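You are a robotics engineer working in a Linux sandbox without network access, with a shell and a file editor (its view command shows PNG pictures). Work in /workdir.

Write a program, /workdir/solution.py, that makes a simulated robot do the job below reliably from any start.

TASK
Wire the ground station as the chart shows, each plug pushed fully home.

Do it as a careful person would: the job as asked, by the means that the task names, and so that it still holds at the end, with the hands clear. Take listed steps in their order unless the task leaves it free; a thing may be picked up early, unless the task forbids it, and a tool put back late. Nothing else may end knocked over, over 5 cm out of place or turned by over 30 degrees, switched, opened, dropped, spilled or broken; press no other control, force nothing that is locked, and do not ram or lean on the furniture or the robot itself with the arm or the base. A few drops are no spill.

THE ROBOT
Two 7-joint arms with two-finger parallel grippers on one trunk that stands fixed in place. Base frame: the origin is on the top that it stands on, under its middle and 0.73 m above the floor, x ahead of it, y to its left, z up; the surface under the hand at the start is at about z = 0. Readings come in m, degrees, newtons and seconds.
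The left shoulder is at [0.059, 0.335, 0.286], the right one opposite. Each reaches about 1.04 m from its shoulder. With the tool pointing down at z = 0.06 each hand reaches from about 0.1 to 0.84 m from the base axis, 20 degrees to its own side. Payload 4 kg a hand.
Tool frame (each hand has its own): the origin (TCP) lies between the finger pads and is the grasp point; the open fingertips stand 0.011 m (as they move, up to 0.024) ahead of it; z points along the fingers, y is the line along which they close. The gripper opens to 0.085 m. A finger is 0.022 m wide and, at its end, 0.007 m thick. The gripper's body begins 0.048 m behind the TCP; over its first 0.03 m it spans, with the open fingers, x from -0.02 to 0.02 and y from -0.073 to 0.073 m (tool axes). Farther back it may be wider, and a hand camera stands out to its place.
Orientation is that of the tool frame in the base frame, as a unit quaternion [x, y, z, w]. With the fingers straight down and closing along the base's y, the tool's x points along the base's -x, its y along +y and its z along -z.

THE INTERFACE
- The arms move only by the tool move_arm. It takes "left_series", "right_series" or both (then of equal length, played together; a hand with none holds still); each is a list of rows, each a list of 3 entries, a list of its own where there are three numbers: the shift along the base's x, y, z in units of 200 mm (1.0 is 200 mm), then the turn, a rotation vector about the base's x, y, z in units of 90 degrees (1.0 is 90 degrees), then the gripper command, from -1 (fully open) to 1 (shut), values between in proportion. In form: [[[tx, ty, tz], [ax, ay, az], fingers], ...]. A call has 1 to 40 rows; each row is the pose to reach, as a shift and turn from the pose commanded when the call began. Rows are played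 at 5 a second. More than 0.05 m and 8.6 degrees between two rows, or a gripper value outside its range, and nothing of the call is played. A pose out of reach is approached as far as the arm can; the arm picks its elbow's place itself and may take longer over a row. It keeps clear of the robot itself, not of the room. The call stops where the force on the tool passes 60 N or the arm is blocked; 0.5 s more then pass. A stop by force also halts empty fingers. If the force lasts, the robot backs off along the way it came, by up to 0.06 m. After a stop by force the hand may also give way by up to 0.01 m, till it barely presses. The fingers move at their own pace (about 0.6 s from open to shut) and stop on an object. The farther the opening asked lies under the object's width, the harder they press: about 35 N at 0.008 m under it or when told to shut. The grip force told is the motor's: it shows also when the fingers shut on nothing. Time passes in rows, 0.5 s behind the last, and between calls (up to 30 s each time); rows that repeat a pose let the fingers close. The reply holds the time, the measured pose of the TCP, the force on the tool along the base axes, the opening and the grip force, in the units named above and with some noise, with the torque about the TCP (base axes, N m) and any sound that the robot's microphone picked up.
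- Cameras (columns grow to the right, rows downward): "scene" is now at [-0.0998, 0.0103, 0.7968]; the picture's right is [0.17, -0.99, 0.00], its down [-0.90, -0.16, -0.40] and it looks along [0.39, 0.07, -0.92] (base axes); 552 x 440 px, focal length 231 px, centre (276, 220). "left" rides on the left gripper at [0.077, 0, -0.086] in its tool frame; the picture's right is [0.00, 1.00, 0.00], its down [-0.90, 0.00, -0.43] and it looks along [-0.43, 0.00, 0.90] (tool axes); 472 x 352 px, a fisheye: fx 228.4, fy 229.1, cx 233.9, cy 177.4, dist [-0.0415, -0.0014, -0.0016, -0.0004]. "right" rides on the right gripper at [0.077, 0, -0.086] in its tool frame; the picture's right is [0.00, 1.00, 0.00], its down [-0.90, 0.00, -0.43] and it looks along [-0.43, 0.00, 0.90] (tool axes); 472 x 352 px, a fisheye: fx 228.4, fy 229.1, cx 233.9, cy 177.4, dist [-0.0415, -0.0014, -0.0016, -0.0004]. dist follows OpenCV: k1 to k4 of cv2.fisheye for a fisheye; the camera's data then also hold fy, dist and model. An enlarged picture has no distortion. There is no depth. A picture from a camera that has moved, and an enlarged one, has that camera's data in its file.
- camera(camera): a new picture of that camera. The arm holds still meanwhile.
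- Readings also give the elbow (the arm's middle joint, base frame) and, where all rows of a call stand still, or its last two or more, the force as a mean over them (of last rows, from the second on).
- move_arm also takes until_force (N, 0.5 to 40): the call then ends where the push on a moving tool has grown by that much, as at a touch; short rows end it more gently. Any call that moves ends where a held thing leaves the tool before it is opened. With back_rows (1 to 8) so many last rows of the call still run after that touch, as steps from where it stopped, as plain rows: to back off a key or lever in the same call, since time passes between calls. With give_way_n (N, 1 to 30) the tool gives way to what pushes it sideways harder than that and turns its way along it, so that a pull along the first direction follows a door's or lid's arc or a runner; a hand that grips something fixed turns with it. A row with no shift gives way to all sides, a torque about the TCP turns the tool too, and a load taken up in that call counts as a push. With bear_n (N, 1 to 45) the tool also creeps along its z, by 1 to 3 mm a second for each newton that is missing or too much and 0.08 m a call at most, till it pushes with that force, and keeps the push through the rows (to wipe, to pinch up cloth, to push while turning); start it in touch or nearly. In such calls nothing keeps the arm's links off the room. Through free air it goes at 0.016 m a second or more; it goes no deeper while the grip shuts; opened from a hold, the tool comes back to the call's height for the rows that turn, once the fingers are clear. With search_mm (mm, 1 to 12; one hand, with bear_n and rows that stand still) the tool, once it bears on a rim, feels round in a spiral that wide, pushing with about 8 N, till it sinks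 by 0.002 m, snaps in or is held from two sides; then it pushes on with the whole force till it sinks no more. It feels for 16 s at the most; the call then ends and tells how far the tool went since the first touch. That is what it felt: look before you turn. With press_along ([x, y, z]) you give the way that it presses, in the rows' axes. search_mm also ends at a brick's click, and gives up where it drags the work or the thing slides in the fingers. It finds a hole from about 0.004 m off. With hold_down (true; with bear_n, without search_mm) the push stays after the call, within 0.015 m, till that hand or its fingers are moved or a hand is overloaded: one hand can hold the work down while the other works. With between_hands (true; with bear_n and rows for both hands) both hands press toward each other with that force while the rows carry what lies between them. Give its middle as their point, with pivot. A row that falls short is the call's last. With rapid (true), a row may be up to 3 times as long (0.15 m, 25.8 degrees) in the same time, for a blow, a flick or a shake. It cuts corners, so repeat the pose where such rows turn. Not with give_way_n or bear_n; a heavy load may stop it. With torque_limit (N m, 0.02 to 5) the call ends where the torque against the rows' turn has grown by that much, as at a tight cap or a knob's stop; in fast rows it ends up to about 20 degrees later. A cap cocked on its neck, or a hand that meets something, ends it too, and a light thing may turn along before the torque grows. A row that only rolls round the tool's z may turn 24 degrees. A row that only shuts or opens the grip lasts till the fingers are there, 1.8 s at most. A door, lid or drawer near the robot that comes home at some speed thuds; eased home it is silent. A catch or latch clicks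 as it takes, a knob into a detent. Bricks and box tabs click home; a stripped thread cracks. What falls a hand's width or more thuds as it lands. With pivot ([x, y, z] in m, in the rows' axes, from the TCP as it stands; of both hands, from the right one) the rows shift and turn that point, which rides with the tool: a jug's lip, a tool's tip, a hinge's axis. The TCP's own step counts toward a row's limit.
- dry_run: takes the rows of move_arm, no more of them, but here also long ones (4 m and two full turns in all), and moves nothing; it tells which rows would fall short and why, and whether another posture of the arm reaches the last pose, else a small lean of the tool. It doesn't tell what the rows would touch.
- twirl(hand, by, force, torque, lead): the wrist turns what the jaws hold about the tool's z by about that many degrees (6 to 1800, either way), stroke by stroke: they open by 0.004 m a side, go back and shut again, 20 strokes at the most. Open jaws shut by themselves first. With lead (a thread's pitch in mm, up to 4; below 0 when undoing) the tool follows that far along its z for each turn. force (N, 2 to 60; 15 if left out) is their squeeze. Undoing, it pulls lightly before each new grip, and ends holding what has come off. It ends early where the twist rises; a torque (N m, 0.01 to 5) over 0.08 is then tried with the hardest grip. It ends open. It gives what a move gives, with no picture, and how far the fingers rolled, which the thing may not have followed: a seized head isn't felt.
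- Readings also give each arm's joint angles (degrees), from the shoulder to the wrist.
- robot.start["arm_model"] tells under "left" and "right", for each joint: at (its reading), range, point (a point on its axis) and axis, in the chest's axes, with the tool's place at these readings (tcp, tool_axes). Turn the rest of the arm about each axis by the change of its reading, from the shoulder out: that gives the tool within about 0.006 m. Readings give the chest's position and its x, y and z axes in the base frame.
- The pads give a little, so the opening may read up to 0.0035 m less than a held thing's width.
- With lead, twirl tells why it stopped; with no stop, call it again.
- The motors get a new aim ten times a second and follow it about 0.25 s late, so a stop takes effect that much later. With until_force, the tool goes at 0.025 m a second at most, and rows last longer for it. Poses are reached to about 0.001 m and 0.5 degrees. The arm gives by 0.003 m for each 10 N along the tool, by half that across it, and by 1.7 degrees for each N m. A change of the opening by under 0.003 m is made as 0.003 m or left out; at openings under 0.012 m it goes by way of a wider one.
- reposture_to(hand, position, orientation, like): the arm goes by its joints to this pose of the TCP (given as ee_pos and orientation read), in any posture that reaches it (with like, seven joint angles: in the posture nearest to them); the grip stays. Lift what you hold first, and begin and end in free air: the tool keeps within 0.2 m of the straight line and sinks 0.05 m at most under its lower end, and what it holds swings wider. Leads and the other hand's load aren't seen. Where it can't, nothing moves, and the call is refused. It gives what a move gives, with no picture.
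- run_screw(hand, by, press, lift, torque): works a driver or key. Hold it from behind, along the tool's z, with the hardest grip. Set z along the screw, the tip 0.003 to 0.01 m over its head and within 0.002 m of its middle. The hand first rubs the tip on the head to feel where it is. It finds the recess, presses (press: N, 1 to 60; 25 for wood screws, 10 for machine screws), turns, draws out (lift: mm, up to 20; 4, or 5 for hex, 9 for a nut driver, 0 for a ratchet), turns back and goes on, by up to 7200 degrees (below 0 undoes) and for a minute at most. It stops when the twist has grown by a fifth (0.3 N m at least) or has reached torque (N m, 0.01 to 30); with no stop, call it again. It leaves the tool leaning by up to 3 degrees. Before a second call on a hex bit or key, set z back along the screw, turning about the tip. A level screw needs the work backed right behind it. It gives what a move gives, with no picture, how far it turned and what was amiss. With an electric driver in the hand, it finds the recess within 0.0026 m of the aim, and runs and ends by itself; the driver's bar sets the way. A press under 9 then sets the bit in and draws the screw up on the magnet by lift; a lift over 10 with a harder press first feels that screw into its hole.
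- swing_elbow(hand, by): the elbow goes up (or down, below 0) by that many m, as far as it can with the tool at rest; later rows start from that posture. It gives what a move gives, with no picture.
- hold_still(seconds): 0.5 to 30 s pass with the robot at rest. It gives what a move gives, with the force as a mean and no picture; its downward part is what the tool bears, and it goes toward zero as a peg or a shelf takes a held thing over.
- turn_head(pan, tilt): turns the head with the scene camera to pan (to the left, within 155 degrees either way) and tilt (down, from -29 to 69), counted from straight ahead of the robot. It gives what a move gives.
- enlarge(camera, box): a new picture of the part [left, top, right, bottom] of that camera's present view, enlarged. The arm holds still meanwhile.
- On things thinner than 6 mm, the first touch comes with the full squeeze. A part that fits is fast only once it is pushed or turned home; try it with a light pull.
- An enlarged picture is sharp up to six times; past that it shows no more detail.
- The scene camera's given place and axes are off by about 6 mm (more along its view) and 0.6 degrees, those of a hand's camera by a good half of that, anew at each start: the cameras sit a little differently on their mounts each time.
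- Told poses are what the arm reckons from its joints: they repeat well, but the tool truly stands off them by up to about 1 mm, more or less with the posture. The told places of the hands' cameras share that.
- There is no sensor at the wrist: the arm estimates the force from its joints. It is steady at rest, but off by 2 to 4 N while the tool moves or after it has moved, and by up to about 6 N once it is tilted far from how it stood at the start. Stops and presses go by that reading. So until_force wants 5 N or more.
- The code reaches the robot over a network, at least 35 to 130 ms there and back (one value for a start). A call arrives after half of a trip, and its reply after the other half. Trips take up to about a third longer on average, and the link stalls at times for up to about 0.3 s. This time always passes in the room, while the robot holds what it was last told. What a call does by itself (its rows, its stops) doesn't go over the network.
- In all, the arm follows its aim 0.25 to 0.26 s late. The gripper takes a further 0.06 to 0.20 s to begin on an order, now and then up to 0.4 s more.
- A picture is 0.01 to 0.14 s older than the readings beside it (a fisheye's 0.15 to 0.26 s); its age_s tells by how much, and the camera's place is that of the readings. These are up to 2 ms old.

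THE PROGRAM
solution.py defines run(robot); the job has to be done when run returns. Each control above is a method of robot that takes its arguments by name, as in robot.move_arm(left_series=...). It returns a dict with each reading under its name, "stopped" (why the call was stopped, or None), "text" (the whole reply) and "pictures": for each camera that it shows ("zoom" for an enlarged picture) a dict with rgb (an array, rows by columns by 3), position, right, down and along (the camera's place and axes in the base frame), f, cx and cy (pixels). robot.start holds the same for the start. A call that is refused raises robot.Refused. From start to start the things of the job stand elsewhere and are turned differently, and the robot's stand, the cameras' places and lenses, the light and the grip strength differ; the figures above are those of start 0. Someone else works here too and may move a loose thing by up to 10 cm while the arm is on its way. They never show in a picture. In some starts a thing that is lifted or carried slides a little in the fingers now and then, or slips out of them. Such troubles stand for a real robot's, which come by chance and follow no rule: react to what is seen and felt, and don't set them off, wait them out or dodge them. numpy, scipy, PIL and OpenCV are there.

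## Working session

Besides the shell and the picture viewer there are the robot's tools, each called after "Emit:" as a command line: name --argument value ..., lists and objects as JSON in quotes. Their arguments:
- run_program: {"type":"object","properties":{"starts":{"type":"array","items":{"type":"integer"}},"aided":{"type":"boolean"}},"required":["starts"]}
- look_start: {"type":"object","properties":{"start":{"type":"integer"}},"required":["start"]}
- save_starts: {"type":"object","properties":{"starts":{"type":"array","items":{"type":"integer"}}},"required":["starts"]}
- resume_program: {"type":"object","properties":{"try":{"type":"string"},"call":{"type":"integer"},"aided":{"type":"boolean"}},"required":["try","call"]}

Start 0 reads:
time_s: 0.0
left_ee_pos: [0.5032, 0.2056, 0.2624]
left_orientation: [0.0, 1.0, 0.0, 0.0]
left_contact_force: [0.0, 0.0, 0.0]
left_ft_torque: [0.0, 0.0, 0.0]
left_gripper_width: 0.0852
left_grip_force: 0.0
left_joint angles: [-16.1, 31.6, -51.8, 84.9, 25.2, 75.7, 142.1]
left_elbow: [0.2661, 0.398, 0.6469]
right_ee_pos: [0.4803, -0.2544, 0.3364]
right_orientation: [0.0, 1.0, 0.001, 0.001]
right_contact_force: [0.0, 0.0, 0.0]
right_ft_torque: [0.0, 0.0, 0.0]
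right_gripper_width: 0.0852
right_grip_force: 0.1
right_joint angles: [-31.7, 30.3, -70.2, 80.7, 28.4, 88.2, 143.4]
right_elbow: [0.2308, -0.447, 0.652]
chest position: [-0.0001, -0.0001, 0.2859]
chest axes: [[1.0, 0.0004, 0.0], [-0.0004, 1.0, 0.0], [0.0, 0.0, 1.0]]
head pan, tilt: [9.8, 66.5]
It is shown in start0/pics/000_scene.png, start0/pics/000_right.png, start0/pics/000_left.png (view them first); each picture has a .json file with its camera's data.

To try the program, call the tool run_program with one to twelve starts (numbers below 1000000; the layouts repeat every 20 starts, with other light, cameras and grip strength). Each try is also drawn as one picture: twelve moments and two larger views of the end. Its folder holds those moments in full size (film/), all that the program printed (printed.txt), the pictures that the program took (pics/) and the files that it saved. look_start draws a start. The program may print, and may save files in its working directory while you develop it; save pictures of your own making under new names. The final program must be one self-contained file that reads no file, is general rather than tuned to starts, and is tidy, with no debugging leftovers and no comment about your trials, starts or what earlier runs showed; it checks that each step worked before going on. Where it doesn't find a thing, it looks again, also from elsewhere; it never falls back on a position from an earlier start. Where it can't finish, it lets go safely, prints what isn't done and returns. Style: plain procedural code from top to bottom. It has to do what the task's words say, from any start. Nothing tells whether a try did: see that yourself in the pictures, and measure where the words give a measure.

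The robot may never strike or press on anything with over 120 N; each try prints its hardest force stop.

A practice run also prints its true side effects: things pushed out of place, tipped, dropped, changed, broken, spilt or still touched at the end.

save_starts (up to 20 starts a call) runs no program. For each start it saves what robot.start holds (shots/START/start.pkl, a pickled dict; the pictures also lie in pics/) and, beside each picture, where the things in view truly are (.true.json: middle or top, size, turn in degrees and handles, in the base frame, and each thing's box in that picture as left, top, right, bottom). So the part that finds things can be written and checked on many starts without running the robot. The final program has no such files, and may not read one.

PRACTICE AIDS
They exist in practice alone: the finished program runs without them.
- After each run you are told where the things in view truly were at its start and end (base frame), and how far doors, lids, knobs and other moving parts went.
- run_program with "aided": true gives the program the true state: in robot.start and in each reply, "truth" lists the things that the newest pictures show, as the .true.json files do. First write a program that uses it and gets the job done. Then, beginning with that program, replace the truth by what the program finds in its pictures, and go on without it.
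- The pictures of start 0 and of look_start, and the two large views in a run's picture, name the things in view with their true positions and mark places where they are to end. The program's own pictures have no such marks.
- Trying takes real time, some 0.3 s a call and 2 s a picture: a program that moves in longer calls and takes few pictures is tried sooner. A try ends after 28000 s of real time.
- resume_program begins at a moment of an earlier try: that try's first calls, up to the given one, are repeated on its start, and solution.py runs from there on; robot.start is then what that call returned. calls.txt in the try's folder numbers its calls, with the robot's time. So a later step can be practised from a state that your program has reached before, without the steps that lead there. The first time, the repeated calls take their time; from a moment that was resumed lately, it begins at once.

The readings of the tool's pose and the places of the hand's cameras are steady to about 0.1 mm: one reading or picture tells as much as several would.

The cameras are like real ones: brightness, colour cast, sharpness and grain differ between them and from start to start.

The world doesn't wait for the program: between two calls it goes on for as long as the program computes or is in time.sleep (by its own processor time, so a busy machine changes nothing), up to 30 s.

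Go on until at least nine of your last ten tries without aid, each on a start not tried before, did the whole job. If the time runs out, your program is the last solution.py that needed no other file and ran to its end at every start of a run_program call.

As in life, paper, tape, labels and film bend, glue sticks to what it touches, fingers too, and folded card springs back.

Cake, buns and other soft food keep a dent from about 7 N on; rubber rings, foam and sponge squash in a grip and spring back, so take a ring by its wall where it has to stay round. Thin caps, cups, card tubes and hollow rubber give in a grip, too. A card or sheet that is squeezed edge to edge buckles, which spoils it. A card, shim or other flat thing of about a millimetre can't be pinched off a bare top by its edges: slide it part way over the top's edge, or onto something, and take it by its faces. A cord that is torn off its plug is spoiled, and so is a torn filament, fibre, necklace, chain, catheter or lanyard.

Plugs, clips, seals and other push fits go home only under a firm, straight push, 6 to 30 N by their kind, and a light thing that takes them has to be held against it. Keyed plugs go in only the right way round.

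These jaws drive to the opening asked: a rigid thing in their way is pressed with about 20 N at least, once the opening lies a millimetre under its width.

```bash
cd /workdir; ls -laR . | head -50; for f in start0/pics/*.json; do echo $f; cat $f; echo; done; nproc; free -g; python3 -V
```

```text
.:
total 16
drwxr-xr-x  4 agent agent 4096 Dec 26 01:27 .
drwxr-xr-x 22 root  root  4096 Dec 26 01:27 ..
drwxr-xr-x  2 agent agent 4096 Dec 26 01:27 pics
drwxr-xr-x  3 agent agent 4096 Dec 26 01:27 start0

./pics:
total 8
drwxr-xr-x 2 agent agent 4096 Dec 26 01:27 .
drwxr-xr-x 4 agent agent 4096 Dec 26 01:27 ..

./start0:
total 12
drwxr-xr-x 3 agent agent 4096 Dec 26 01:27 .
drwxr-xr-x 4 agent agent 4096 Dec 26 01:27 ..
drwxr-xr-x 2 agent agent 4096 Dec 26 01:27 pics

./start0/pics:
total 800
drwxr-xr-x 2 agent agent   4096 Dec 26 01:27 .
drwxr-xr-x 3 agent agent   4096 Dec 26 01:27 ..
-rw-r--r-- 1 agent agent    275 Jan  1  1970 000_left.json
-rw-r--r-- 1 agent agent 228942 Jan  1  1970 000_left.png
-rw-r--r-- 1 agent agent    274 Jan  1  1970 000_right.json
-rw-r--r-- 1 agent agent 233205 Jan  1  1970 000_right.png
-rw-r--r-- 1 agent agent    198 Jan  1  1970 000_scene.json
-rw-r--r-- 1 agent agent 334096 Jan  1  1970 000_scene.png
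start0/pics/000_left.json
{"position": [0.4268, 0.2057, 0.3483], "right": [-0.0015, 1.0, -0.0005], "down": [0.9029, 0.0016, 0.4298], "along": [0.4298, 0.0002, -0.9029], "f": 228.4, "cx": 233.9, "cy": 177.4, "fy": 229.1, "dist": [-0.0415, -0.0014, -0.0016, -0.0004], "model": "fisheye", "age_s": 0.172}
start0/pics/000_right.json
{"position": [0.4043, -0.2553, 0.422], "right": [-0.0004, 1.0, 0.0004], "down": [0.9027, 0.0002, 0.4304], "along": [0.4304, 0.0005, -0.9027], "f": 228.4, "cx": 233.9, "cy": 177.4, "fy": 229.1, "dist": [-0.0415, -0.0014, -0.0016, -0.0004], "model": "fisheye", "age_s": 0.214}
start0/pics/000_scene.json
{"position": [-0.0998, 0.0103, 0.7968], "right": [0.1706, -0.9853, 0.0], "down": [-0.9037, -0.1564, -0.3986], "along": [0.3928, 0.068, -0.9171], "f": 230.9, "cx": 276.0, "cy": 220.0, "age_s": 0.095}
2
               total        used        free      shared  buff/cache   available
Mem:               3           0           3           0           0           3
Swap:              0           0           0
Python 3.13.15
```

View /workdir/start0/pics/000_scene.png

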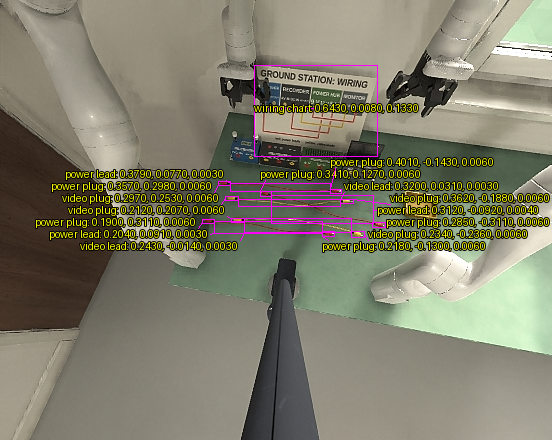

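View /workdir/start0/pics/000_right.png

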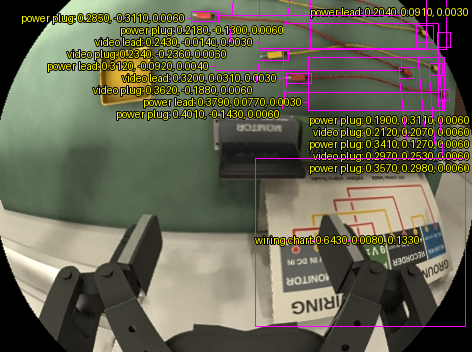

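View /workdir/start0/pics/000_left.png

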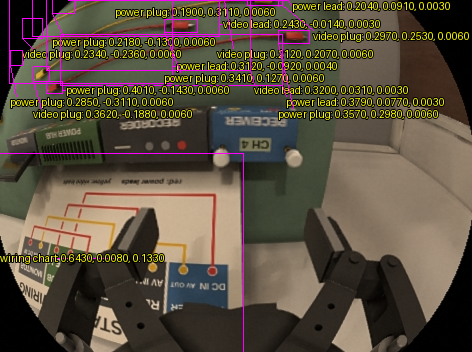

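Emit:
save_starts --starts '[0,1,2,3,4,5,6,7,8,9,10,11,12,13,14,15,16,17,18,19]'

```text
shots/0: start.pkl, pics/000_scene.true.json, pics/000_right.true.json, pics/000_left.true.json
shots/1: start.pkl, pics/000_scene.true.json, pics/000_right.true.json, pics/000_left.true.json
shots/2: start.pkl, pics/000_scene.true.json, pics/000_right.true.json, pics/000_left.true.json
shots/3: start.pkl, pics/000_scene.true.json, pics/000_right.true.json, pics/000_left.true.json
shots/4: start.pkl, pics/000_scene.true.json, pics/000_right.true.json, pics/000_left.true.json
shots/5: start.pkl, pics/000_scene.true.json, pics/000_right.true.json, pics/000_left.true.json
shots/6: start.pkl, pics/000_scene.true.json, pics/000_right.true.json, pics/000_left.true.json
shots/7: start.pkl, pics/000_scene.true.json, pics/000_right.true.json, pics/000_left.true.json
shots/8: start.pkl, pics/000_scene.true.json, pics/000_right.true.json, pics/000_left.true.json
shots/9: start.pkl, pics/000_scene.true.json, pics/000_right.true.json, pics/000_left.true.json
shots/10: start.pkl, pics/000_scene.true.json, pics/000_right.true.json, pics/000_left.true.json
shots/11: start.pkl, pics/000_scene.true.json, pics/000_right.true.json, pics/000_left.true.json
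shots/12: start.pkl, pics/000_scene.true.json, pics/000_right.true.json, pics/000_left.true.json
shots/13: start.pkl, pics/000_scene.true.json, pics/000_right.true.json, pics/000_left.true.json
shots/14: start.pkl, pics/000_scene.true.json, pics/000_right.true.json, pics/000_left.true.json
shots/15: start.pkl, pics/000_scene.true.json, pics/000_right.true.json, pics/000_left.true.json
shots/16: start.pkl, pics/000_scene.true.json, pics/000_right.true.json, pics/000_left.true.json
shots/17: start.pkl, pics/000_scene.true.json, pics/000_right.true.json, pics/000_left.true.json
shots/18: start.pkl, pics/000_scene.true.json, pics/000_right.true.json, pics/000_left.true.json
shots/19: start.pkl, pics/000_scene.true.json, pics/000_right.true.json, pics/000_left.true.json
```

Emit:
look_start --start 1

```text
time_s: 0.0
left_ee_pos: [0.4253, 0.1748, 0.2532]
left_orientation: [0.0, 1.0, 0.0, 0.0]
left_contact_force: [0.0, 0.0, 0.0]
left_ft_torque: [0.0, 0.0, 0.0]
left_gripper_width: 0.0853
left_grip_force: 0.1
left_joint angles: [-8.8, 20.5, -42.8, 97.9, 14.9, 67.5, 142.0]
left_elbow: [0.1999, 0.359, 0.6821]
right_ee_pos: [0.4963, -0.2222, 0.2776]
right_orientation: [0.0, 1.0, 0.0, 0.001]
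right_contact_force: [0.0, 0.0, 0.0]
right_ft_torque: [0.0, 0.0, 0.0]
right_gripper_width: 0.0853
right_grip_force: 0.1
right_joint angles: [-19.5, 29.6, -53.3, 85.2, 24.0, 77.1, 144.6]
right_elbow: [0.249, -0.4052, 0.6541]
chest position: [-0.0001, -0.0, 0.2858]
chest axes: [[1.0, 0.0004, 0.0], [-0.0004, 1.0, 0.0], [0.0, 0.0, 1.0]]
head pan, tilt: [-7.9, 65.0]
pictures: runs/002_start1/pics/000_scene.png, runs/002_start1/pics/000_right.png, runs/002_start1/pics/000_left.png
```

```bash
cd /workdir; ls -R shots/0; cat shots/0/pics/000_scene.true.json; python3 -c "
import pickle
d=pickle.load(open('shots/0/start.pkl','rb'))
for k,v in d.items():
    if k!='pictures': print(k, v)
for k,v in d['pictures'].items(): print(k, {a:(b if a!='rgb' else b.shape) for a,b in v.items()})
"; pip list 2>/dev/null
```

```text
shots/0:
pics
start.pkl

shots/0/pics:
000_left.json
000_left.png
000_left.true.json
000_right.json
000_right.png
000_right.true.json
000_scene.json
000_scene.png
000_scene.true.json
{"time_s": 0.0, "things": [{"name": "power lead", "centre": [0.204, 0.091, 0.003], "corners": [[0.191, 0.29, 0.006], [0.217, -0.109, 0.006], [0.217, -0.109, 0.006], [0.191, 0.29, 0.006]], "top_z": 0.006, "box": [214, 221, 322, 233]}, {"name": "power plug", "centre": [0.19, 0.311, 0.006], "size": [0.012, 0.012, 0.045], "yaw": -36.0, "tilt": 90, "foot_top_z": [0.0, 0.012], "box": [202, 219, 214, 223]}, {"name": "power plug", "centre": [0.218, -0.13, 0.006], "size": [0.012, 0.012, 0.045], "yaw": -29.0, "tilt": 90, "foot_top_z": [0.0, 0.012], "box": [322, 231, 334, 236]}, {"name": "video lead", "centre": [0.243, -0.014, 0.003], "corners": [[0.217, 0.184, 0.006], [0.239, -0.213, 0.006], [0.239, -0.213, 0.006], [0.217, 0.184, 0.006]], "top_z": 0.006, "box": [244, 218, 351, 232]}, {"name": "video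 plug", "centre": [0.212, 0.207, 0.006], "size": [0.012, 0.012, 0.049], "yaw": 70.0, "tilt": 90, "foot_top_z": [0.0, 0.012], "box": [231, 218, 244, 222]}, {"name": "video plug", "centre": [0.234, -0.236, 0.006], "size": [0.012, 0.012, 0.049], "yaw": 14.0, "tilt": 90, "foot_top_z": [0.0, 0.012], "box": [351, 231, 364, 237]}, {"name": "power lead", "centre": [0.312, -0.092, 0.004], "corners": [[0.288, -0.29, 0.006], [0.288, -0.29, 0.006], [0.339, 0.106, 0.006], [0.339, 0.106, 0.006]], "top_z": 0.006, "box": [271, 195, 373, 223]}, {"name": "power plug", "centre": [0.341, 0.127, 0.006], "size": [0.012, 0.012, 0.045], "yaw": 29.0, "tilt": 90, "foot_top_z": [0.0, 0.012], "box": [260, 191, 271, 196]}, {"name": "power plug", "centre": [0.285, -0.311, 0.006], "size": [0.012, 0.012, 0.045], "yaw": -130.0, "tilt": 90, "foot_top_z": [0.0, 0.012], "box": [372, 222, 385, 227]}, {"name": "video lead", "centre": [0.32, 0.031, 0.003], "corners": [[0.299, 0.229, 0.006], [0.358, -0.165, 0.006], [0.358, -0.165, 0.006], [0.299, 0.229, 0.006]], "top_z": 0.006, "box": [238, 199, 340, 206]}, {"name": "video plug", "centre": [0.297, 0.253, 0.006], "size": [0.012, 0.012, 0.049], "yaw": -71.0, "tilt": 90, "foot_top_z": [0.0, 0.012], "box": [225, 196, 238, 200]}, {"name": "video plug", "centre": [0.362, -0.188, 0.006], "size": [0.012, 0.012, 0.049], "yaw": -39.0, "tilt": 90, "foot_top_z": [0.0, 0.012], "box": [340, 199, 353, 203]}, {"name": "power lead", "centre": [0.379, 0.077, 0.003], "corners": [[0.36, 0.276, 0.006], [0.399, -0.122, 0.006], [0.399, -0.122, 0.006], [0.36, 0.276, 0.006]], "top_z": 0.006, "box": [230, 183, 330, 191]}, {"name": "power plug", "centre": [0.357, 0.298, 0.006], "size": [0.012, 0.012, 0.045], "yaw": -63.0, "tilt": 90, "foot_top_z": [0.0, 0.012], "box": [218, 181, 230, 185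]}, {"name": "power plug", "centre": [0.401, -0.143, 0.006], "size": [0.012, 0.012, 0.045], "yaw": -45.0, "tilt": 90, "foot_top_z": [0.0, 0.012], "box": [330, 189, 341, 193]}, {"name": "wiring chart", "centre": [0.643, 0.008, 0.133], "size": [0.42, 0.183, 0.265], "yaw": -89.0, "tilt": 0, "foot_top_z": [0.0, 0.265], "box": [254, 65, 377, 156]}]}stopped None
text time_s: 0.0
left_ee_pos: [0.5032, 0.2056, 0.2624]
left_orientation: [0.0, 1.0, 0.0, 0.0]
left_contact_force: [0.0, 0.0, 0.0]
left_ft_torque: [0.0, 0.0, 0.0]
left_gripper_width: 0.0852
left_grip_force: 0.0
left_joint angles: [-16.1, 31.6, -51.8, 84.9, 25.2, 75.7, 142.1]
left_elbow: [0.2661, 0.398, 0.6469]
right_ee_pos: [0.4803, -0.2544, 0.3364]
right_orientation: [0.0, 1.0, 0.001, 0.001]
right_contact_force: [0.0, 0.0, 0.0]
right_ft_torque: [0.0, 0.0, 0.0]
right_gripper_width: 0.0852
right_grip_force: 0.1
right_joint angles: [-31.7, 30.3, -70.2, 80.7, 28.4, 88.2, 143.4]
right_elbow: [0.2308, -0.447, 0.652]
chest position: [-0.0001, -0.0001, 0.2859]
chest axes: [[1.0, 0.0004, 0.0], [-0.0004, 1.0, 0.0], [0.0, 0.0, 1.0]]
head pan, tilt: [9.8, 66.5]
time_s 0.0
left_ee_pos [0.5032, 0.2056, 0.2624]
left_orientation [0.0, 1.0, 0.0, 0.0]
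left_contact_force [0.0, 0.0, 0.0]
left_ft_torque [0.0, 0.0, 0.0]
left_gripper_width 0.0852
left_grip_force 0.0
left_joint angles [-16.1, 31.6, -51.8, 84.9, 25.2, 75.7, 142.1]
left_elbow [0.2661, 0.398, 0.6469]
right_ee_pos [0.4803, -0.2544, 0.3364]
right_orientation [0.0, 1.0, 0.001, 0.001]
right_contact_force [0.0, 0.0, 0.0]
right_ft_torque [0.0, 0.0, 0.0]
right_gripper_width 0.0852
right_grip_force 0.1
right_joint angles [-31.7, 30.3, -70.2, 80.7, 28.4, 88.2, 143.4]
right_elbow [0.2308, -0.447, 0.652]
chest position [-0.0001, -0.0001, 0.2859]
chest axes [[1.0, 0.0004, 0.0], [-0.0004, 1.0, 0.0], [0.0, 0.0, 1.0]]
head pan, tilt [9.8, 66.5]
arm_model {'left': {'at': [-16.09, 31.62, -51.85, 84.91, 25.2, 75.67, 142.13], 'range': [[-175.0, 175.0], [-126.0, 126.0], [-175.0, 175.0], [2.0, 145.0], [-175.0, 175.0], [-117.0, 117.0], [-175.0, 175.0]], 'point': [[0.06, 0.33, -0.1283], [0.0585, 0.3352, 0.0], [0.1627, 0.3719, 0.1792], [0.2657, 0.3974, 0.361], [0.4222, 0.2686, 0.3121], [0.5031, 0.2054, 0.2859], [0.5031, 0.2053, 0.1185]], 'axis': [[0.0, 0.0, -1.0], [-0.2771, 0.9608, 0.0], [0.5037, 0.1453, 0.8516], [0.4723, 0.7791, -0.4123], [0.7652, -0.5945, -0.2471], [0.6136, 0.7896, 0.0003], [0.0006, -0.0001, -1.0]], 'slides': [False, False, False, False, False, False, False], 'tcp': [0.5032, 0.2053, -0.0236], 'tool_axes': [[-1.0, -0.0003, -0.0006], [-0.0003, 1.0, -0.0001], [0.0006, -0.0001, -1.0]]}, 'right': {'at': [-31.7, 30.31, -70.22, 80.72, 28.37, 88.23, 143.37], 'range': [[-175.0, 175.0], [-126.0, 126.0], [-175.0, 175.0], [2.0, 145.0], [-175.0, 175.0], [-117.0, 117.0], [-175.0, 175.0]], 'point': [[0.06, -0.33, -0.1283], [0.0572, -0.3346, 0.0], [0.1442, -0.3958, 0.1817], [0.2312, -0.447, 0.3663], [0.3953, -0.3183, 0.3632], [0.4802, -0.2551, 0.3601], [0.4803, -0.2548, 0.1926]],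 'axis': [[0.0, 0.0, 1.0], [0.5255, 0.8508, 0.0], [-0.4294, 0.2652, -0.8633], [-0.5132, 0.7149, 0.4749], [-0.8026, -0.5957, 0.0293], [-0.596, 0.803, 0.0], [-0.0012, -0.0009, 1.0]], 'slides': [False, False, False, False, False, False, False], 'tcp': [0.4804, -0.2546, 0.0506], 'tool_axes': [[-1.0, 0.0009, -0.0012], [0.0009, 1.0, 0.0009], [0.0012, 0.0009, -1.0]]}}
scene {'position': array([-0.0998,  0.0103,  0.7968]), 'right': array([ 0.1706, -0.9853,  0.    ]), 'down': array([-0.9037, -0.1564, -0.3986]), 'along': array([ 0.3928,  0.068 , -0.9171]), 'f': 230.9, 'cx': 276.0, 'cy': 220.0, 'age_s': 0.095, 'rgb': (440, 552, 3)}
right {'position': array([ 0.4043, -0.2553,  0.422 ]), 'right': array([-4.e-04,  1.e+00,  4.e-04]), 'down': array([9.027e-01, 2.000e-04, 4.304e-01]), 'along': array([ 4.304e-01,  5.000e-04, -9.027e-01]), 'f': 228.4, 'cx': 233.9, 'cy': 177.4, 'fy': 229.1, 'dist': array([-0.0415, -0.0014, -0.0016, -0.0004]), 'model': 'fisheye', 'age_s': 0.214, 'rgb': (352, 472, 3)}
left {'position': array([0.4268, 0.2057, 0.3483]), 'right': array([-1.5e-03,  1.0e+00, -5.0e-04]), 'down': array([0.9029, 0.0016, 0.4298]), 'along': array([ 4.298e-01,  2.000e-04, -9.029e-01]), 'f': 228.4, 'cx': 233.9, 'cy': 177.4, 'fy': 229.1, 'dist': array([-0.0415, -0.0014, -0.0016, -0.0004]), 'model': 'fisheye', 'age_s': 0.172, 'rgb': (352, 472, 3)}
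```

View /workdir/runs/002_start1/pics/000_scene.png

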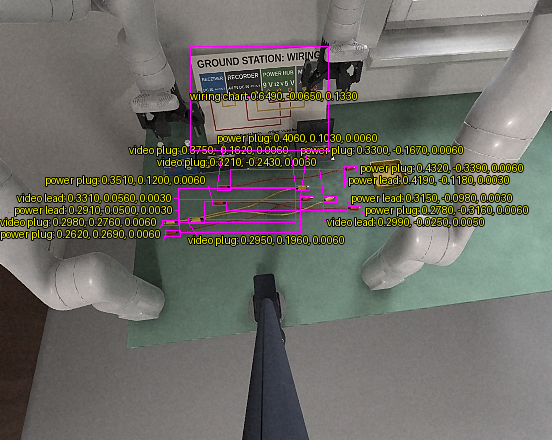

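```bash
cd /workdir; mkdir -p tmp; python3 -c "
import pickle,cv2,numpy as np
print(cv2.__version__, np.__version__)
import scipy; print(scipy.__version__)
ims=[]
for s in range(20):
    d=pickle.load(open(f'shots/{s}/start.pkl','rb'))
    im=d['pictures']['scene']['rgb'][20:300,100:460]
    ims.append(im)
for j in range(2):
    rows=[np.hstack(ims[j*10+i*4:j*10+i*4+4] if i<2 else ims[j*10+8:j*10+10]+[ims[0]*0]*2) for i in range(3)]
    cv2.imwrite(f'tmp/sheet{j}.png',np.vstack(rows)[...,::-1])
"; which gcc g++ tesseract; fc-list | head; python3 -c "import torch" ; python3 -c "import matplotlib"; python3 -c "import mujoco"
```

```text
4.12.0 2.3.5
1.16.1which: no gcc in (/usr/local/sbin:/usr/local/bin:/usr/sbin:/usr/bin:/sbin:/bin)
which: no g++ in (/usr/local/sbin:/usr/local/bin:/usr/sbin:/usr/bin:/sbin:/bin)
which: no tesseract in (/usr/local/sbin:/usr/local/bin:/usr/sbin:/usr/bin:/sbin:/bin)
bash: fc-list: command not found
Traceback (most recent call last):
  File "<string>", line 1, in <module>
    import torch
ModuleNotFoundError: No module named 'torch'
Traceback (most recent call last):
  File "<string>", line 1, in <module>
    import matplotlib
ModuleNotFoundError: No module named 'matplotlib'
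```

View /workdir/tmp/sheet0.png

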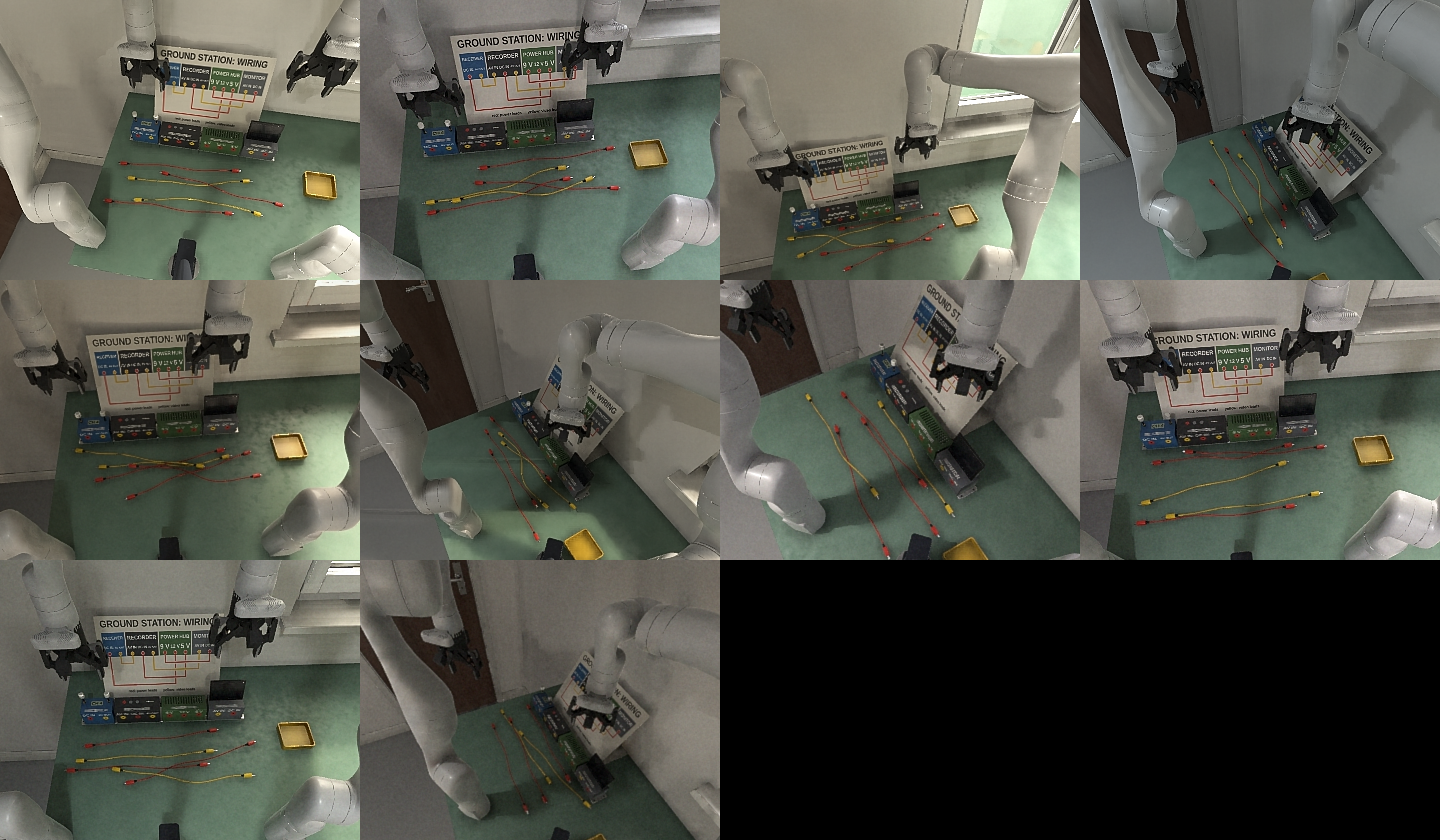

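View /workdir/tmp/sheet1.png

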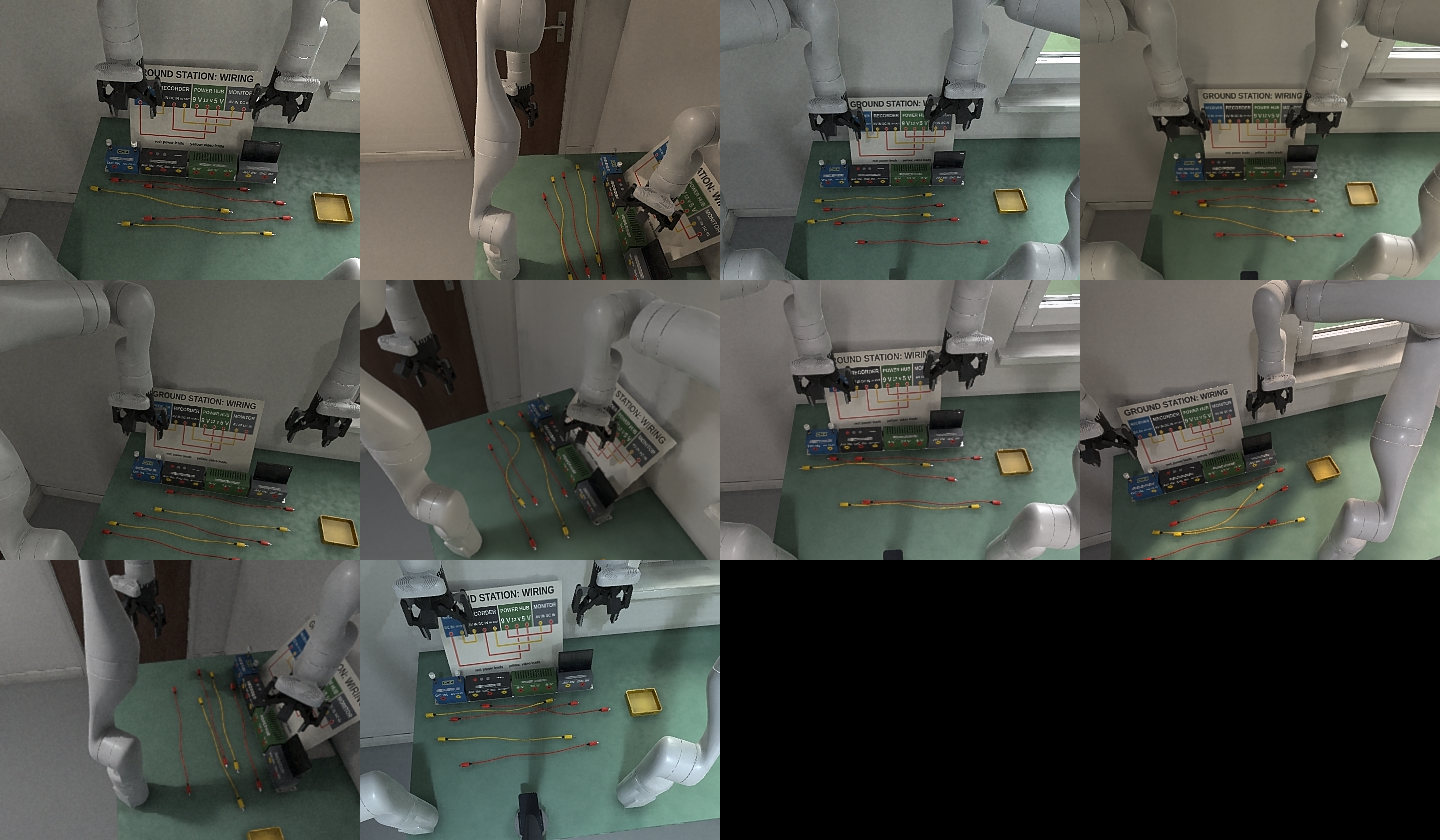

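```bash
cd /workdir; python3 -c "
import pickle,json,numpy as np
for s in range(20):
    d=pickle.load(open(f'shots/{s}/start.pkl','rb'))
    p=d['pictures']['scene']
    print(s,'cam',p['position'],'f',p['f'],d['head pan, tilt'],'chest',d['chest position'],d['left_ee_pos'],d['right_ee_pos'], p['rgb'].shape, d['pictures']['left']['f'], d['pictures']['left']['rgb'].shape)
    t=json.load(open(f'shots/{s}/pics/000_scene.true.json'))
    for th in t['things']:
        if 'plug' in th['name']: print('     ',th['name'][:1],th['centre'],th['tilt'],end='')
        elif 'lead' in th['name']: print()
        else: print('\n   ',th)
"
```

```text
0 cam [-0.0998  0.0103  0.7968] f 230.9 [9.8, 66.5] chest [-0.0001, -0.0001, 0.2859] [0.5032, 0.2056, 0.2624] [0.4803, -0.2544, 0.3364] (440, 552, 3) 228.4 (352, 472, 3)

      p [0.19, 0.311, 0.006] 90      p [0.218, -0.13, 0.006] 90
      v [0.212, 0.207, 0.006] 90      v [0.234, -0.236, 0.006] 90
      p [0.341, 0.127, 0.006] 90      p [0.285, -0.311, 0.006] 90
      v [0.297, 0.253, 0.006] 90      v [0.362, -0.188, 0.006] 90
      p [0.357, 0.298, 0.006] 90      p [0.401, -0.143, 0.006] 90
    {'name': 'wiring chart', 'centre': [0.643, 0.008, 0.133], 'size': [0.42, 0.183, 0.265], 'yaw': -89.0, 'tilt': 0, 'foot_top_z': [0.0, 0.265], 'box': [254, 65, 377, 156]}
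1 cam [-0.0975 -0.0088  0.7984] f 273.0 [-7.9, 65.0] chest [-0.0001, -0.0, 0.2858] [0.4253, 0.1748, 0.2532] [0.4963, -0.2222, 0.2776] (440, 552, 3) 228.4 (352, 472, 3)

      p [0.351, 0.12, 0.006] 90      p [0.278, -0.316, 0.006] 90
      v [0.295, 0.196, 0.006] 90      v [0.321, -0.243, 0.006] 89
      p [0.262, 0.269, 0.006] 90      p [0.33, -0.167, 0.006] 89
      v [0.298, 0.276, 0.006] 90      v [0.375, -0.162, 0.006] 90
      p [0.406, 0.103, 0.006] 90      p [0.432, -0.339, 0.006] 90
    {'name': 'wiring chart', 'centre': [0.649, -0.065, 0.133], 'size': [0.42, 0.183, 0.265], 'yaw': -90.0, 'tilt': 0, 'foot_top_z': [0.0, 0.265], 'box': [190, 46, 328, 150]}
2 cam [-0.0824 -0.0188  0.8162] f 209.8 [-13.6, 50.9] chest [0.0, 0.0, 0.286] [0.4215, 0.1843, 0.3359] [0.4925, -0.2309, 0.3142] (440, 552, 3) 228.4 (352, 472, 3)

      p [0.258, 0.088, 0.006] 90      p [0.359, -0.343, 0.006] 90
      v [0.447, 0.317, 0.006] 90      v [0.337, -0.104, 0.006] 90
      p [0.343, 0.177, 0.006] 90      p [0.31, -0.264, 0.006] 89
      v [0.356, 0.271, 0.006] 90      v [0.441, -0.165, 0.006] 89
      p [0.447, 0.097, 0.006] 90      p [0.426, -0.344, 0.006] 90
    {'name': 'wiring chart', 'centre': [0.648, 0.031, 0.133], 'size': [0.42, 0.183, 0.265], 'yaw': -87.0, 'tilt': 0, 'foot_top_z': [0.0, 0.265], 'box': [172, 157, 274, 230]}
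3 cam [-0.0968  0.0241  0.8025] f 224.1 [20.9, 61.5] chest [0.0, -0.0, 0.2859] [0.4633, 0.5059, 0.2728] [0.3724, 0.0535, 0.3309] (440, 552, 3) 228.4 (352, 472, 3)

      p [0.328, 0.388, 0.006] 90      p [0.101, 0.008, 0.006] 90
      v [0.53, 0.491, 0.006] 90      v [0.22, 0.169, 0.006] 90
      p [0.642, 0.37, 0.006] 90      p [0.323, 0.063, 0.006] 90
      v [0.502, 0.334, 0.006] 90      v [0.18, 0.037, 0.006] 90
      p [0.512, 0.404, 0.006] 90      p [0.254, 0.046, 0.006] 90
    {'name': 'wiring chart', 'centre': [0.578, 0.018, 0.133], 'size': [0.42, 0.183, 0.265], 'yaw': -133.0, 'tilt': 0, 'foot_top_z': [0.0, 0.265], 'box': [294, 107, 403, 224]}
4 cam [-0.0951 -0.0066  0.8002] f 253.8 [-5.8, 63.4] chest [-0.0, -0.0001, 0.2861] [0.4783, 0.2584, 0.2591] [0.4351, -0.1479, 0.337] (440, 552, 3) 228.4 (352, 472, 3)

      p [0.244, 0.115, 0.006] 90      p [0.38, -0.305, 0.006] 90
      v [0.444, 0.303, 0.006] 90      v [0.339, -0.131, 0.008] 85
      p [0.361, 0.108, 0.008] 90      p [0.285, -0.319, 0.006] 90
      v [0.367, 0.215, 0.006] 90      v [0.371, -0.228, 0.006] 90
      p [0.317, 0.223, 0.006] 90      p [0.4, -0.212, 0.006] 90
    {'name': 'wiring chart', 'centre': [0.647, 0.005, 0.133], 'size': [0.42, 0.183, 0.265], 'yaw': -90.0, 'tilt': 0, 'foot_top_z': [0.0, 0.265], 'box': [186, 69, 314, 162]}
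5 cam [-0.0945  0.0183  0.8027] f 211.7 [15.6, 61.3] chest [-0.0002, 0.0, 0.2858] [0.4104, 0.6079, 0.3077] [0.3727, 0.0489, 0.254] (440, 552, 3) 228.4 (352, 472, 3)

      p [0.404, 0.378, 0.006] 90      p [0.086, 0.07, 0.006] 90
      v [0.469, 0.342, 0.006] 90      v [0.242, -0.041, 0.006] 90
      p [0.514, 0.443, 0.006] 90      p [0.217, 0.115, 0.006] 90
      v [0.518, 0.372, 0.006] 90      v [0.215, 0.066, 0.006] 90
      p [0.598, 0.447, 0.006] 90      p [0.34, 0.087, 0.006] 90
    {'name': 'wiring chart', 'centre': [0.634, 0.064, 0.133], 'size': [0.42, 0.183, 0.265], 'yaw': -134.0, 'tilt': 0, 'foot_top_z': [0.0, 0.265], 'box': [272, 92, 365, 205]}
6 cam [-0.0997  0.0175  0.7982] f 277.2 [16.2, 65.2] chest [0.0002, -0.0, 0.2858] [0.419, 0.4998, 0.2846] [0.3757, 0.0023, 0.2944] (440, 552, 3) 228.4 (352, 472, 3)

      p [0.37, 0.362, 0.006] 90      p [0.026, 0.084, 0.006] 90
      v [0.47, 0.51, 0.006] 90      v [0.185, 0.168, 0.006] 90
      p [0.427, 0.285, 0.006] 90      p [0.12, -0.034, 0.006] 90
      v [0.512, 0.252, 0.006] 90      v [0.193, -0.062, 0.006] 90
      p [0.516, 0.391, 0.006] 90      p [0.255, 0.034, 0.006] 90
    {'name': 'wiring chart', 'centre': [0.639, 0.068, 0.133], 'size': [0.42, 0.183, 0.265], 'yaw': -134.0, 'tilt': 0, 'foot_top_z': [0.0, 0.265], 'box': [270, 16, 398, 181]}
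7 cam [-0.0938 -0.0066  0.8014] f 284.0 [-5.7, 62.5] chest [0.0001, 0.0002, 0.2858] [0.4281, 0.1662, 0.316] [0.4151, -0.196, 0.3487] (440, 552, 3) 228.4 (352, 472, 3)

      p [0.213, 0.286, 0.006] 90      p [0.22, -0.157, 0.006] 90
      v [0.225, 0.204, 0.006] 90      v [0.253, -0.242, 0.006] 90
      p [0.449, 0.147, 0.006] 90      p [0.424, -0.294, 0.006] 90
      v [0.277, 0.28, 0.006] 90      v [0.373, -0.157, 0.006] 90
      p [0.418, 0.253, 0.006] 90      p [0.442, -0.185, 0.006] 90
    {'name': 'wiring chart', 'centre': [0.646, 0.02, 0.133], 'size': [0.42, 0.183, 0.265], 'yaw': -90.0, 'tilt': 0, 'foot_top_z': [0.0, 0.265], 'box': [173, 64, 304, 164]}
8 cam [-0.0893 -0.0041  0.7925] f 266.9 [-3.3, 62.6] chest [-0.0, -0.0, 0.2858] [0.4121, 0.2049, 0.3066] [0.4217, -0.1836, 0.3562] (440, 552, 3) 228.4 (352, 472, 3)

      p [0.238, 0.122, 0.006] 90      p [0.368, -0.3, 0.006] 90
      v [0.288, 0.171, 0.006] 90      v [0.245, -0.269, 0.006] 90
      p [0.291, 0.318, 0.006] 90      p [0.292, -0.125, 0.006] 90
      v [0.324, 0.294, 0.006] 90      v [0.343, -0.153, 0.006] 90
      p [0.383, 0.269, 0.006] 90      p [0.428, -0.172, 0.006] 90
    {'name': 'wiring chart', 'centre': [0.647, 0.005, 0.133], 'size': [0.42, 0.183, 0.265], 'yaw': -90.0, 'tilt': 0, 'foot_top_z': [0.0, 0.265], 'box': [193, 73, 324, 165]}
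9 cam [-0.0949  0.0258  0.8047] f 207.0 [21.6, 59.7] chest [0.0002, 0.0001, 0.2857] [0.4004, 0.4825, 0.3288] [0.3754, 0.0295, 0.2731] (440, 552, 3) 228.4 (352, 472, 3)

      p [0.441, 0.458, 0.006] 90      p [0.12, 0.154, 0.006] 90
      v [0.45, 0.316, 0.006] 90      v [0.219, -0.067, 0.006] 90
      p [0.506, 0.396, 0.006] 90      p [0.181, 0.096, 0.006] 90
      v [0.542, 0.458, 0.006] 90      v [0.263, 0.11, 0.006] 90
      p [0.621, 0.345, 0.006] 90      p [0.303, 0.038, 0.006] 90
    {'name': 'wiring chart', 'centre': [0.598, 0.033, 0.133], 'size': [0.42, 0.183, 0.265], 'yaw': -134.0, 'tilt': 0, 'foot_top_z': [0.0, 0.265], 'box': [292, 110, 390, 224]}
10 cam [-0.0902  0.0053  0.8048] f 280.2 [4.4, 59.6] chest [0.0, 0.0002, 0.2858] [0.4339, 0.1528, 0.3247] [0.5031, -0.2064, 0.2715] (440, 552, 3) 228.4 (352, 472, 3)

      p [0.304, 0.127, 0.006] 90      p [0.343, -0.313, 0.006] 90
      v [0.279, 0.196, 0.006] 90      v [0.282, -0.251, 0.006] 90
      p [0.427, 0.144, 0.006] 90      p [0.397, -0.298, 0.006] 90
      v [0.402, 0.325, 0.006] 90      v [0.352, -0.119, 0.006] 90
      p [0.442, 0.261, 0.006] 90      p [0.441, -0.182, 0.006] 90
    {'name': 'wiring chart', 'centre': [0.65, 0.013, 0.133], 'size': [0.42, 0.183, 0.265], 'yaw': -91.0, 'tilt': 0, 'foot_top_z': [0.0, 0.265], 'box': [229, 85, 363, 179]}
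11 cam [-0.1033  0.0516  0.8121] f 240.3 [42.3, 53.9] chest [-0.0003, 0.0001, 0.2859] [0.4446, 0.6117, 0.2591] [0.3695, 0.0695, 0.2323] (440, 552, 3) 228.4 (352, 472, 3)

      p [0.378, 0.432, 0.006] 90      p [0.151, 0.052, 0.006] 90
      v [0.476, 0.467, 0.006] 90      v [0.175, 0.141, 0.006] 90
      p [0.526, 0.447, 0.006] 90      p [0.235, 0.115, 0.006] 90
      v [0.61, 0.431, 0.006] 90      v [0.297, 0.112, 0.006] 90
      p [0.6, 0.332, 0.006] 90      p [0.251, 0.06, 0.006] 90
    {'name': 'wiring chart', 'centre': [0.604, 0.042, 0.133], 'size': [0.42, 0.183, 0.265], 'yaw': -133.0, 'tilt': 0, 'foot_top_z': [0.0, 0.265], 'box': [363, 155, 490, 288]}
12 cam [-0.0891 -0.0012  0.8057] f 236.9 [-0.9, 58.9] chest [0.0001, 0.0001, 0.2859] [0.4347, 0.1502, 0.3195] [0.4324, -0.1568, 0.3545] (440, 552, 3) 228.4 (352, 472, 3)

      p [0.231, 0.121, 0.006] 90      p [0.221, -0.321, 0.006] 90
      v [0.317, 0.317, 0.006] 90      v [0.335, -0.127, 0.006] 90
      p [0.308, 0.213, 0.006] 90      p [0.314, -0.228, 0.006] 90
      v [0.408, 0.304, 0.006] 90      v [0.429, -0.143, 0.006] 90
      p [0.369, 0.262, 0.006] 90      p [0.379, -0.18, 0.006] 90
    {'name': 'wiring chart', 'centre': [0.635, -0.037, 0.133], 'size': [0.42, 0.183, 0.265], 'yaw': -90.0, 'tilt': 0, 'foot_top_z': [0.0, 0.265], 'box': [228, 117, 336, 193]}
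13 cam [-0.0904 -0.0019  0.8044] f 229.1 [-1.6, 60.0] chest [-0.0, -0.0, 0.2859] [0.4248, 0.1766, 0.3008] [0.4212, -0.1845, 0.3111] (440, 552, 3) 228.4 (352, 472, 3)

      p [0.23, 0.108, 0.006] 90      p [0.216, -0.335, 0.006] 90
      v [0.323, 0.277, 0.006] 90      v [0.205, -0.153, 0.006] 90
      p [0.415, 0.301, 0.006] 90      p [0.44, -0.141, 0.006] 90
      v [0.354, 0.18, 0.006] 90      v [0.317, -0.265, 0.006] 90
      p [0.372, 0.187, 0.006] 90      p [0.365, -0.253, 0.006] 90
    {'name': 'wiring chart', 'centre': [0.644, -0.029, 0.133], 'size': [0.42, 0.183, 0.265], 'yaw': -90.0, 'tilt': 0, 'foot_top_z': [0.0, 0.265], 'box': [218, 109, 326, 185]}
14 cam [-0.0847  0.0141  0.812 ] f 253.9 [10.7, 54.0] chest [0.0, 0.0, 0.2859] [0.4133, 0.2011, 0.3224] [0.4822, -0.2502, 0.314] (440, 552, 3) 228.4 (352, 472, 3)

      p [0.24, 0.318, 0.006] 90      p [0.224, -0.125, 0.006] 90
      v [0.275, 0.307, 0.006] 90      v [0.28, -0.14, 0.006] 90
      p [0.326, 0.226, 0.006] 90      p [0.301, -0.215, 0.006] 90
      v [0.359, 0.165, 0.006] 90      v [0.365, -0.282, 0.006] 90
      p [0.444, 0.136, 0.006] 90      p [0.451, -0.306, 0.006] 90
    {'name': 'wiring chart', 'centre': [0.655, 0.058, 0.133], 'size': [0.42, 0.183, 0.265], 'yaw': -91.0, 'tilt': 0, 'foot_top_z': [0.0, 0.265], 'box': [245, 127, 365, 213]}
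15 cam [-0.0931  0.0259  0.8064] f 245.5 [21.1, 58.3] chest [-0.0, -0.0, 0.2857] [0.363, 0.5123, 0.3446] [0.37, 0.0669, 0.2868] (440, 552, 3) 228.4 (352, 472, 3)

      p [0.446, 0.439, 0.006] 90      p [0.133, 0.127, 0.006] 90
      v [0.587, 0.454, 0.006] 90      v [0.257, 0.218, 0.006] 90
      p [0.575, 0.509, 0.006] 90      p [0.281, 0.177, 0.006] 90
      v [0.57, 0.303, 0.006] 90      v [0.211, 0.037, 0.006] 90
      p [0.667, 0.397, 0.006] 90      p [0.353, 0.088, 0.006] 90
    {'name': 'wiring chart', 'centre': [0.579, 0.013, 0.133], 'size': [0.42, 0.183, 0.265], 'yaw': -134.0, 'tilt': 0, 'foot_top_z': [0.0, 0.265], 'box': [298, 122, 417, 241]}
16 cam [-0.0923 -0.0042  0.8025] f 257.1 [-3.6, 61.4] chest [-0.0001, -0.0001, 0.2859] [0.4359, 0.1453, 0.3076] [0.4262, -0.1724, 0.3484] (440, 552, 3) 228.4 (352, 472, 3)

      p [0.265, 0.081, 0.006] 90      p [0.233, -0.36, 0.006] 90
      v [0.26, 0.158, 0.006] 90      v [0.224, -0.288, 0.006] 90
      p [0.45, 0.203, 0.006] 90      p [0.334, -0.223, 0.006] 90
      v [0.416, 0.302, 0.006] 90      v [0.399, -0.144, 0.006] 90
      p [0.444, 0.108, 0.006] 90      p [0.417, -0.333, 0.006] 90
    {'name': 'wiring chart', 'centre': [0.643, -0.001, 0.133], 'size': [0.42, 0.183, 0.265], 'yaw': -88.0, 'tilt': 0, 'foot_top_z': [0.0, 0.265], 'box': [204, 86, 322, 175]}
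17 cam [-0.0898 -0.0224  0.8086] f 236.1 [-17.7, 56.6] chest [-0.0002, -0.0001, 0.2858] [0.4067, 0.2155, 0.3163] [0.4847, -0.2457, 0.2822] (440, 552, 3) 228.4 (352, 472, 3)

      p [0.228, 0.259, 0.006] 90      p [0.232, -0.184, 0.006] 89
      v [0.289, 0.154, 0.006] 90      v [0.208, -0.286, 0.006] 90
      p [0.333, 0.162, 0.006] 90      p [0.352, -0.276, 0.006] 90
      v [0.32, 0.225, 0.006] 90      v [0.39, -0.188, 0.006] 90
      p [0.422, 0.15, 0.006] 90      p [0.44, -0.292, 0.006] 90
    {'name': 'scrap tray', 'centre': [0.388, -0.46, 0.012], 'size': [0.11, 0.1, 0.024], 'yaw': -90.0, 'tilt': 0, 'foot_top_z': [0.0, 0.024], 'box': [326, 196, 361, 223]}
18 cam [-0.1061  0.0398  0.8018] f 256.8 [36.4, 62.1] chest [0.0001, 0.0002, 0.2858] [0.4397, 0.5579, 0.2873] [0.3723, 0.0563, 0.2896] (440, 552, 3) 228.4 (352, 472, 3)

      p [0.499, 0.493, 0.006] 90      p [0.174, 0.192, 0.006] 90
      v [0.515, 0.375, 0.006] 90      v [0.234, 0.027, 0.006] 90
      p [0.641, 0.468, 0.006] 90      p [0.335, 0.148, 0.006] 90
      v [0.664, 0.418, 0.006] 90      v [0.343, 0.107, 0.006] 90
      p [0.658, 0.308, 0.006] 90      p [0.329, 0.012, 0.006] 90
    {'name': 'wiring chart', 'centre': [0.678, 0.059, 0.133], 'size': [0.42, 0.183, 0.265], 'yaw': -135.0, 'tilt': 0, 'foot_top_z': [0.0, 0.265], 'box': [358, 74, 479, 219]}
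19 cam [-0.1019 -0.007   0.7949] f 253.5 [-6.8, 68.4] chest [0.0, 0.0, 0.2859] [0.4343, 0.1513, 0.3442] [0.4863, -0.2423, 0.2996] (440, 552, 3) 228.4 (352, 472, 3)

      p [0.222, 0.197, 0.006] 90      p [0.247, -0.245, 0.006] 90
      v [0.328, 0.279, 0.006] 90      v [0.282, -0.166, 0.006] 90
      p [0.447, 0.117, 0.006] 90      p [0.377, -0.316, 0.006] 90
      v [0.432, 0.324, 0.006] 90      v [0.441, -0.121, 0.006] 89
      p [0.404, 0.233, 0.006] 90      p [0.418, -0.208, 0.006] 90
    {'name': 'wiring chart', 'centre': [0.643, 0.022, 0.133], 'size': [0.42, 0.183, 0.265], 'yaw': -87.0, 'tilt': 0, 'foot_top_z': [0.0, 0.265], 'box': [178, 40, 303, 141]}
```

```bash
cd /workdir; cat > solution.py <<'EOF'
import numpy as np, os, sys
from scipy.spatial.transform import Rotation as Rot

def proj(p, P):
    d = np.asarray(P) - p['position']
    return np.array([p['cx'] + p['f'] * (d @ p['right']) / (d @ p['along']), p['cy'] + p['f'] * (d @ p['down']) / (d @ p['along'])])

def run(robot):
    print(os.getcwd(), os.listdir('.'))
    print([a for a in dir(robot) if not a.startswith('_')])
    s = robot.start
    rows = [[[0, 0.08*(i+1), 0.02*(i+1)], [0, 0, 0], -1] for i in range(10)]
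    rows2 = [[[0, -0.05*(i+1), 0.0], [0, 0, 0], -1] for i in range(10)]
    r = robot.move_arm(left_series=rows, right_series=rows2)
    print(r['text']); print(r.keys(), r['pictures'].keys())
    r = robot.camera(camera='scene')
    print(r['text'])
    p = r['pictures']['scene']
    def zoom(P, w, h):
        u, v = proj(p, P)
        r = robot.enlarge(camera='scene', box=[int(u-w/2), int(v-h/2), int(u+w/2), int(v+h/2)])
        z = r['pictures']['zoom']
        print(r['text'])
        print({k: (v if k != 'rgb' else v.shape) for k, v in z.items()})
    zoom([0.64, 0.008, 0.14], 140, 112)
    zoom([0.5, 0.12, 0.02], 90, 72)
    zoom([0.5, -0.12, 0.02], 90, 72)
    zoom([0.3, 0.22, 0.0], 90, 72)
    zoom([0.3, 0.0, 0.0], 240, 190)
EOF
```

```text
(no output)
```

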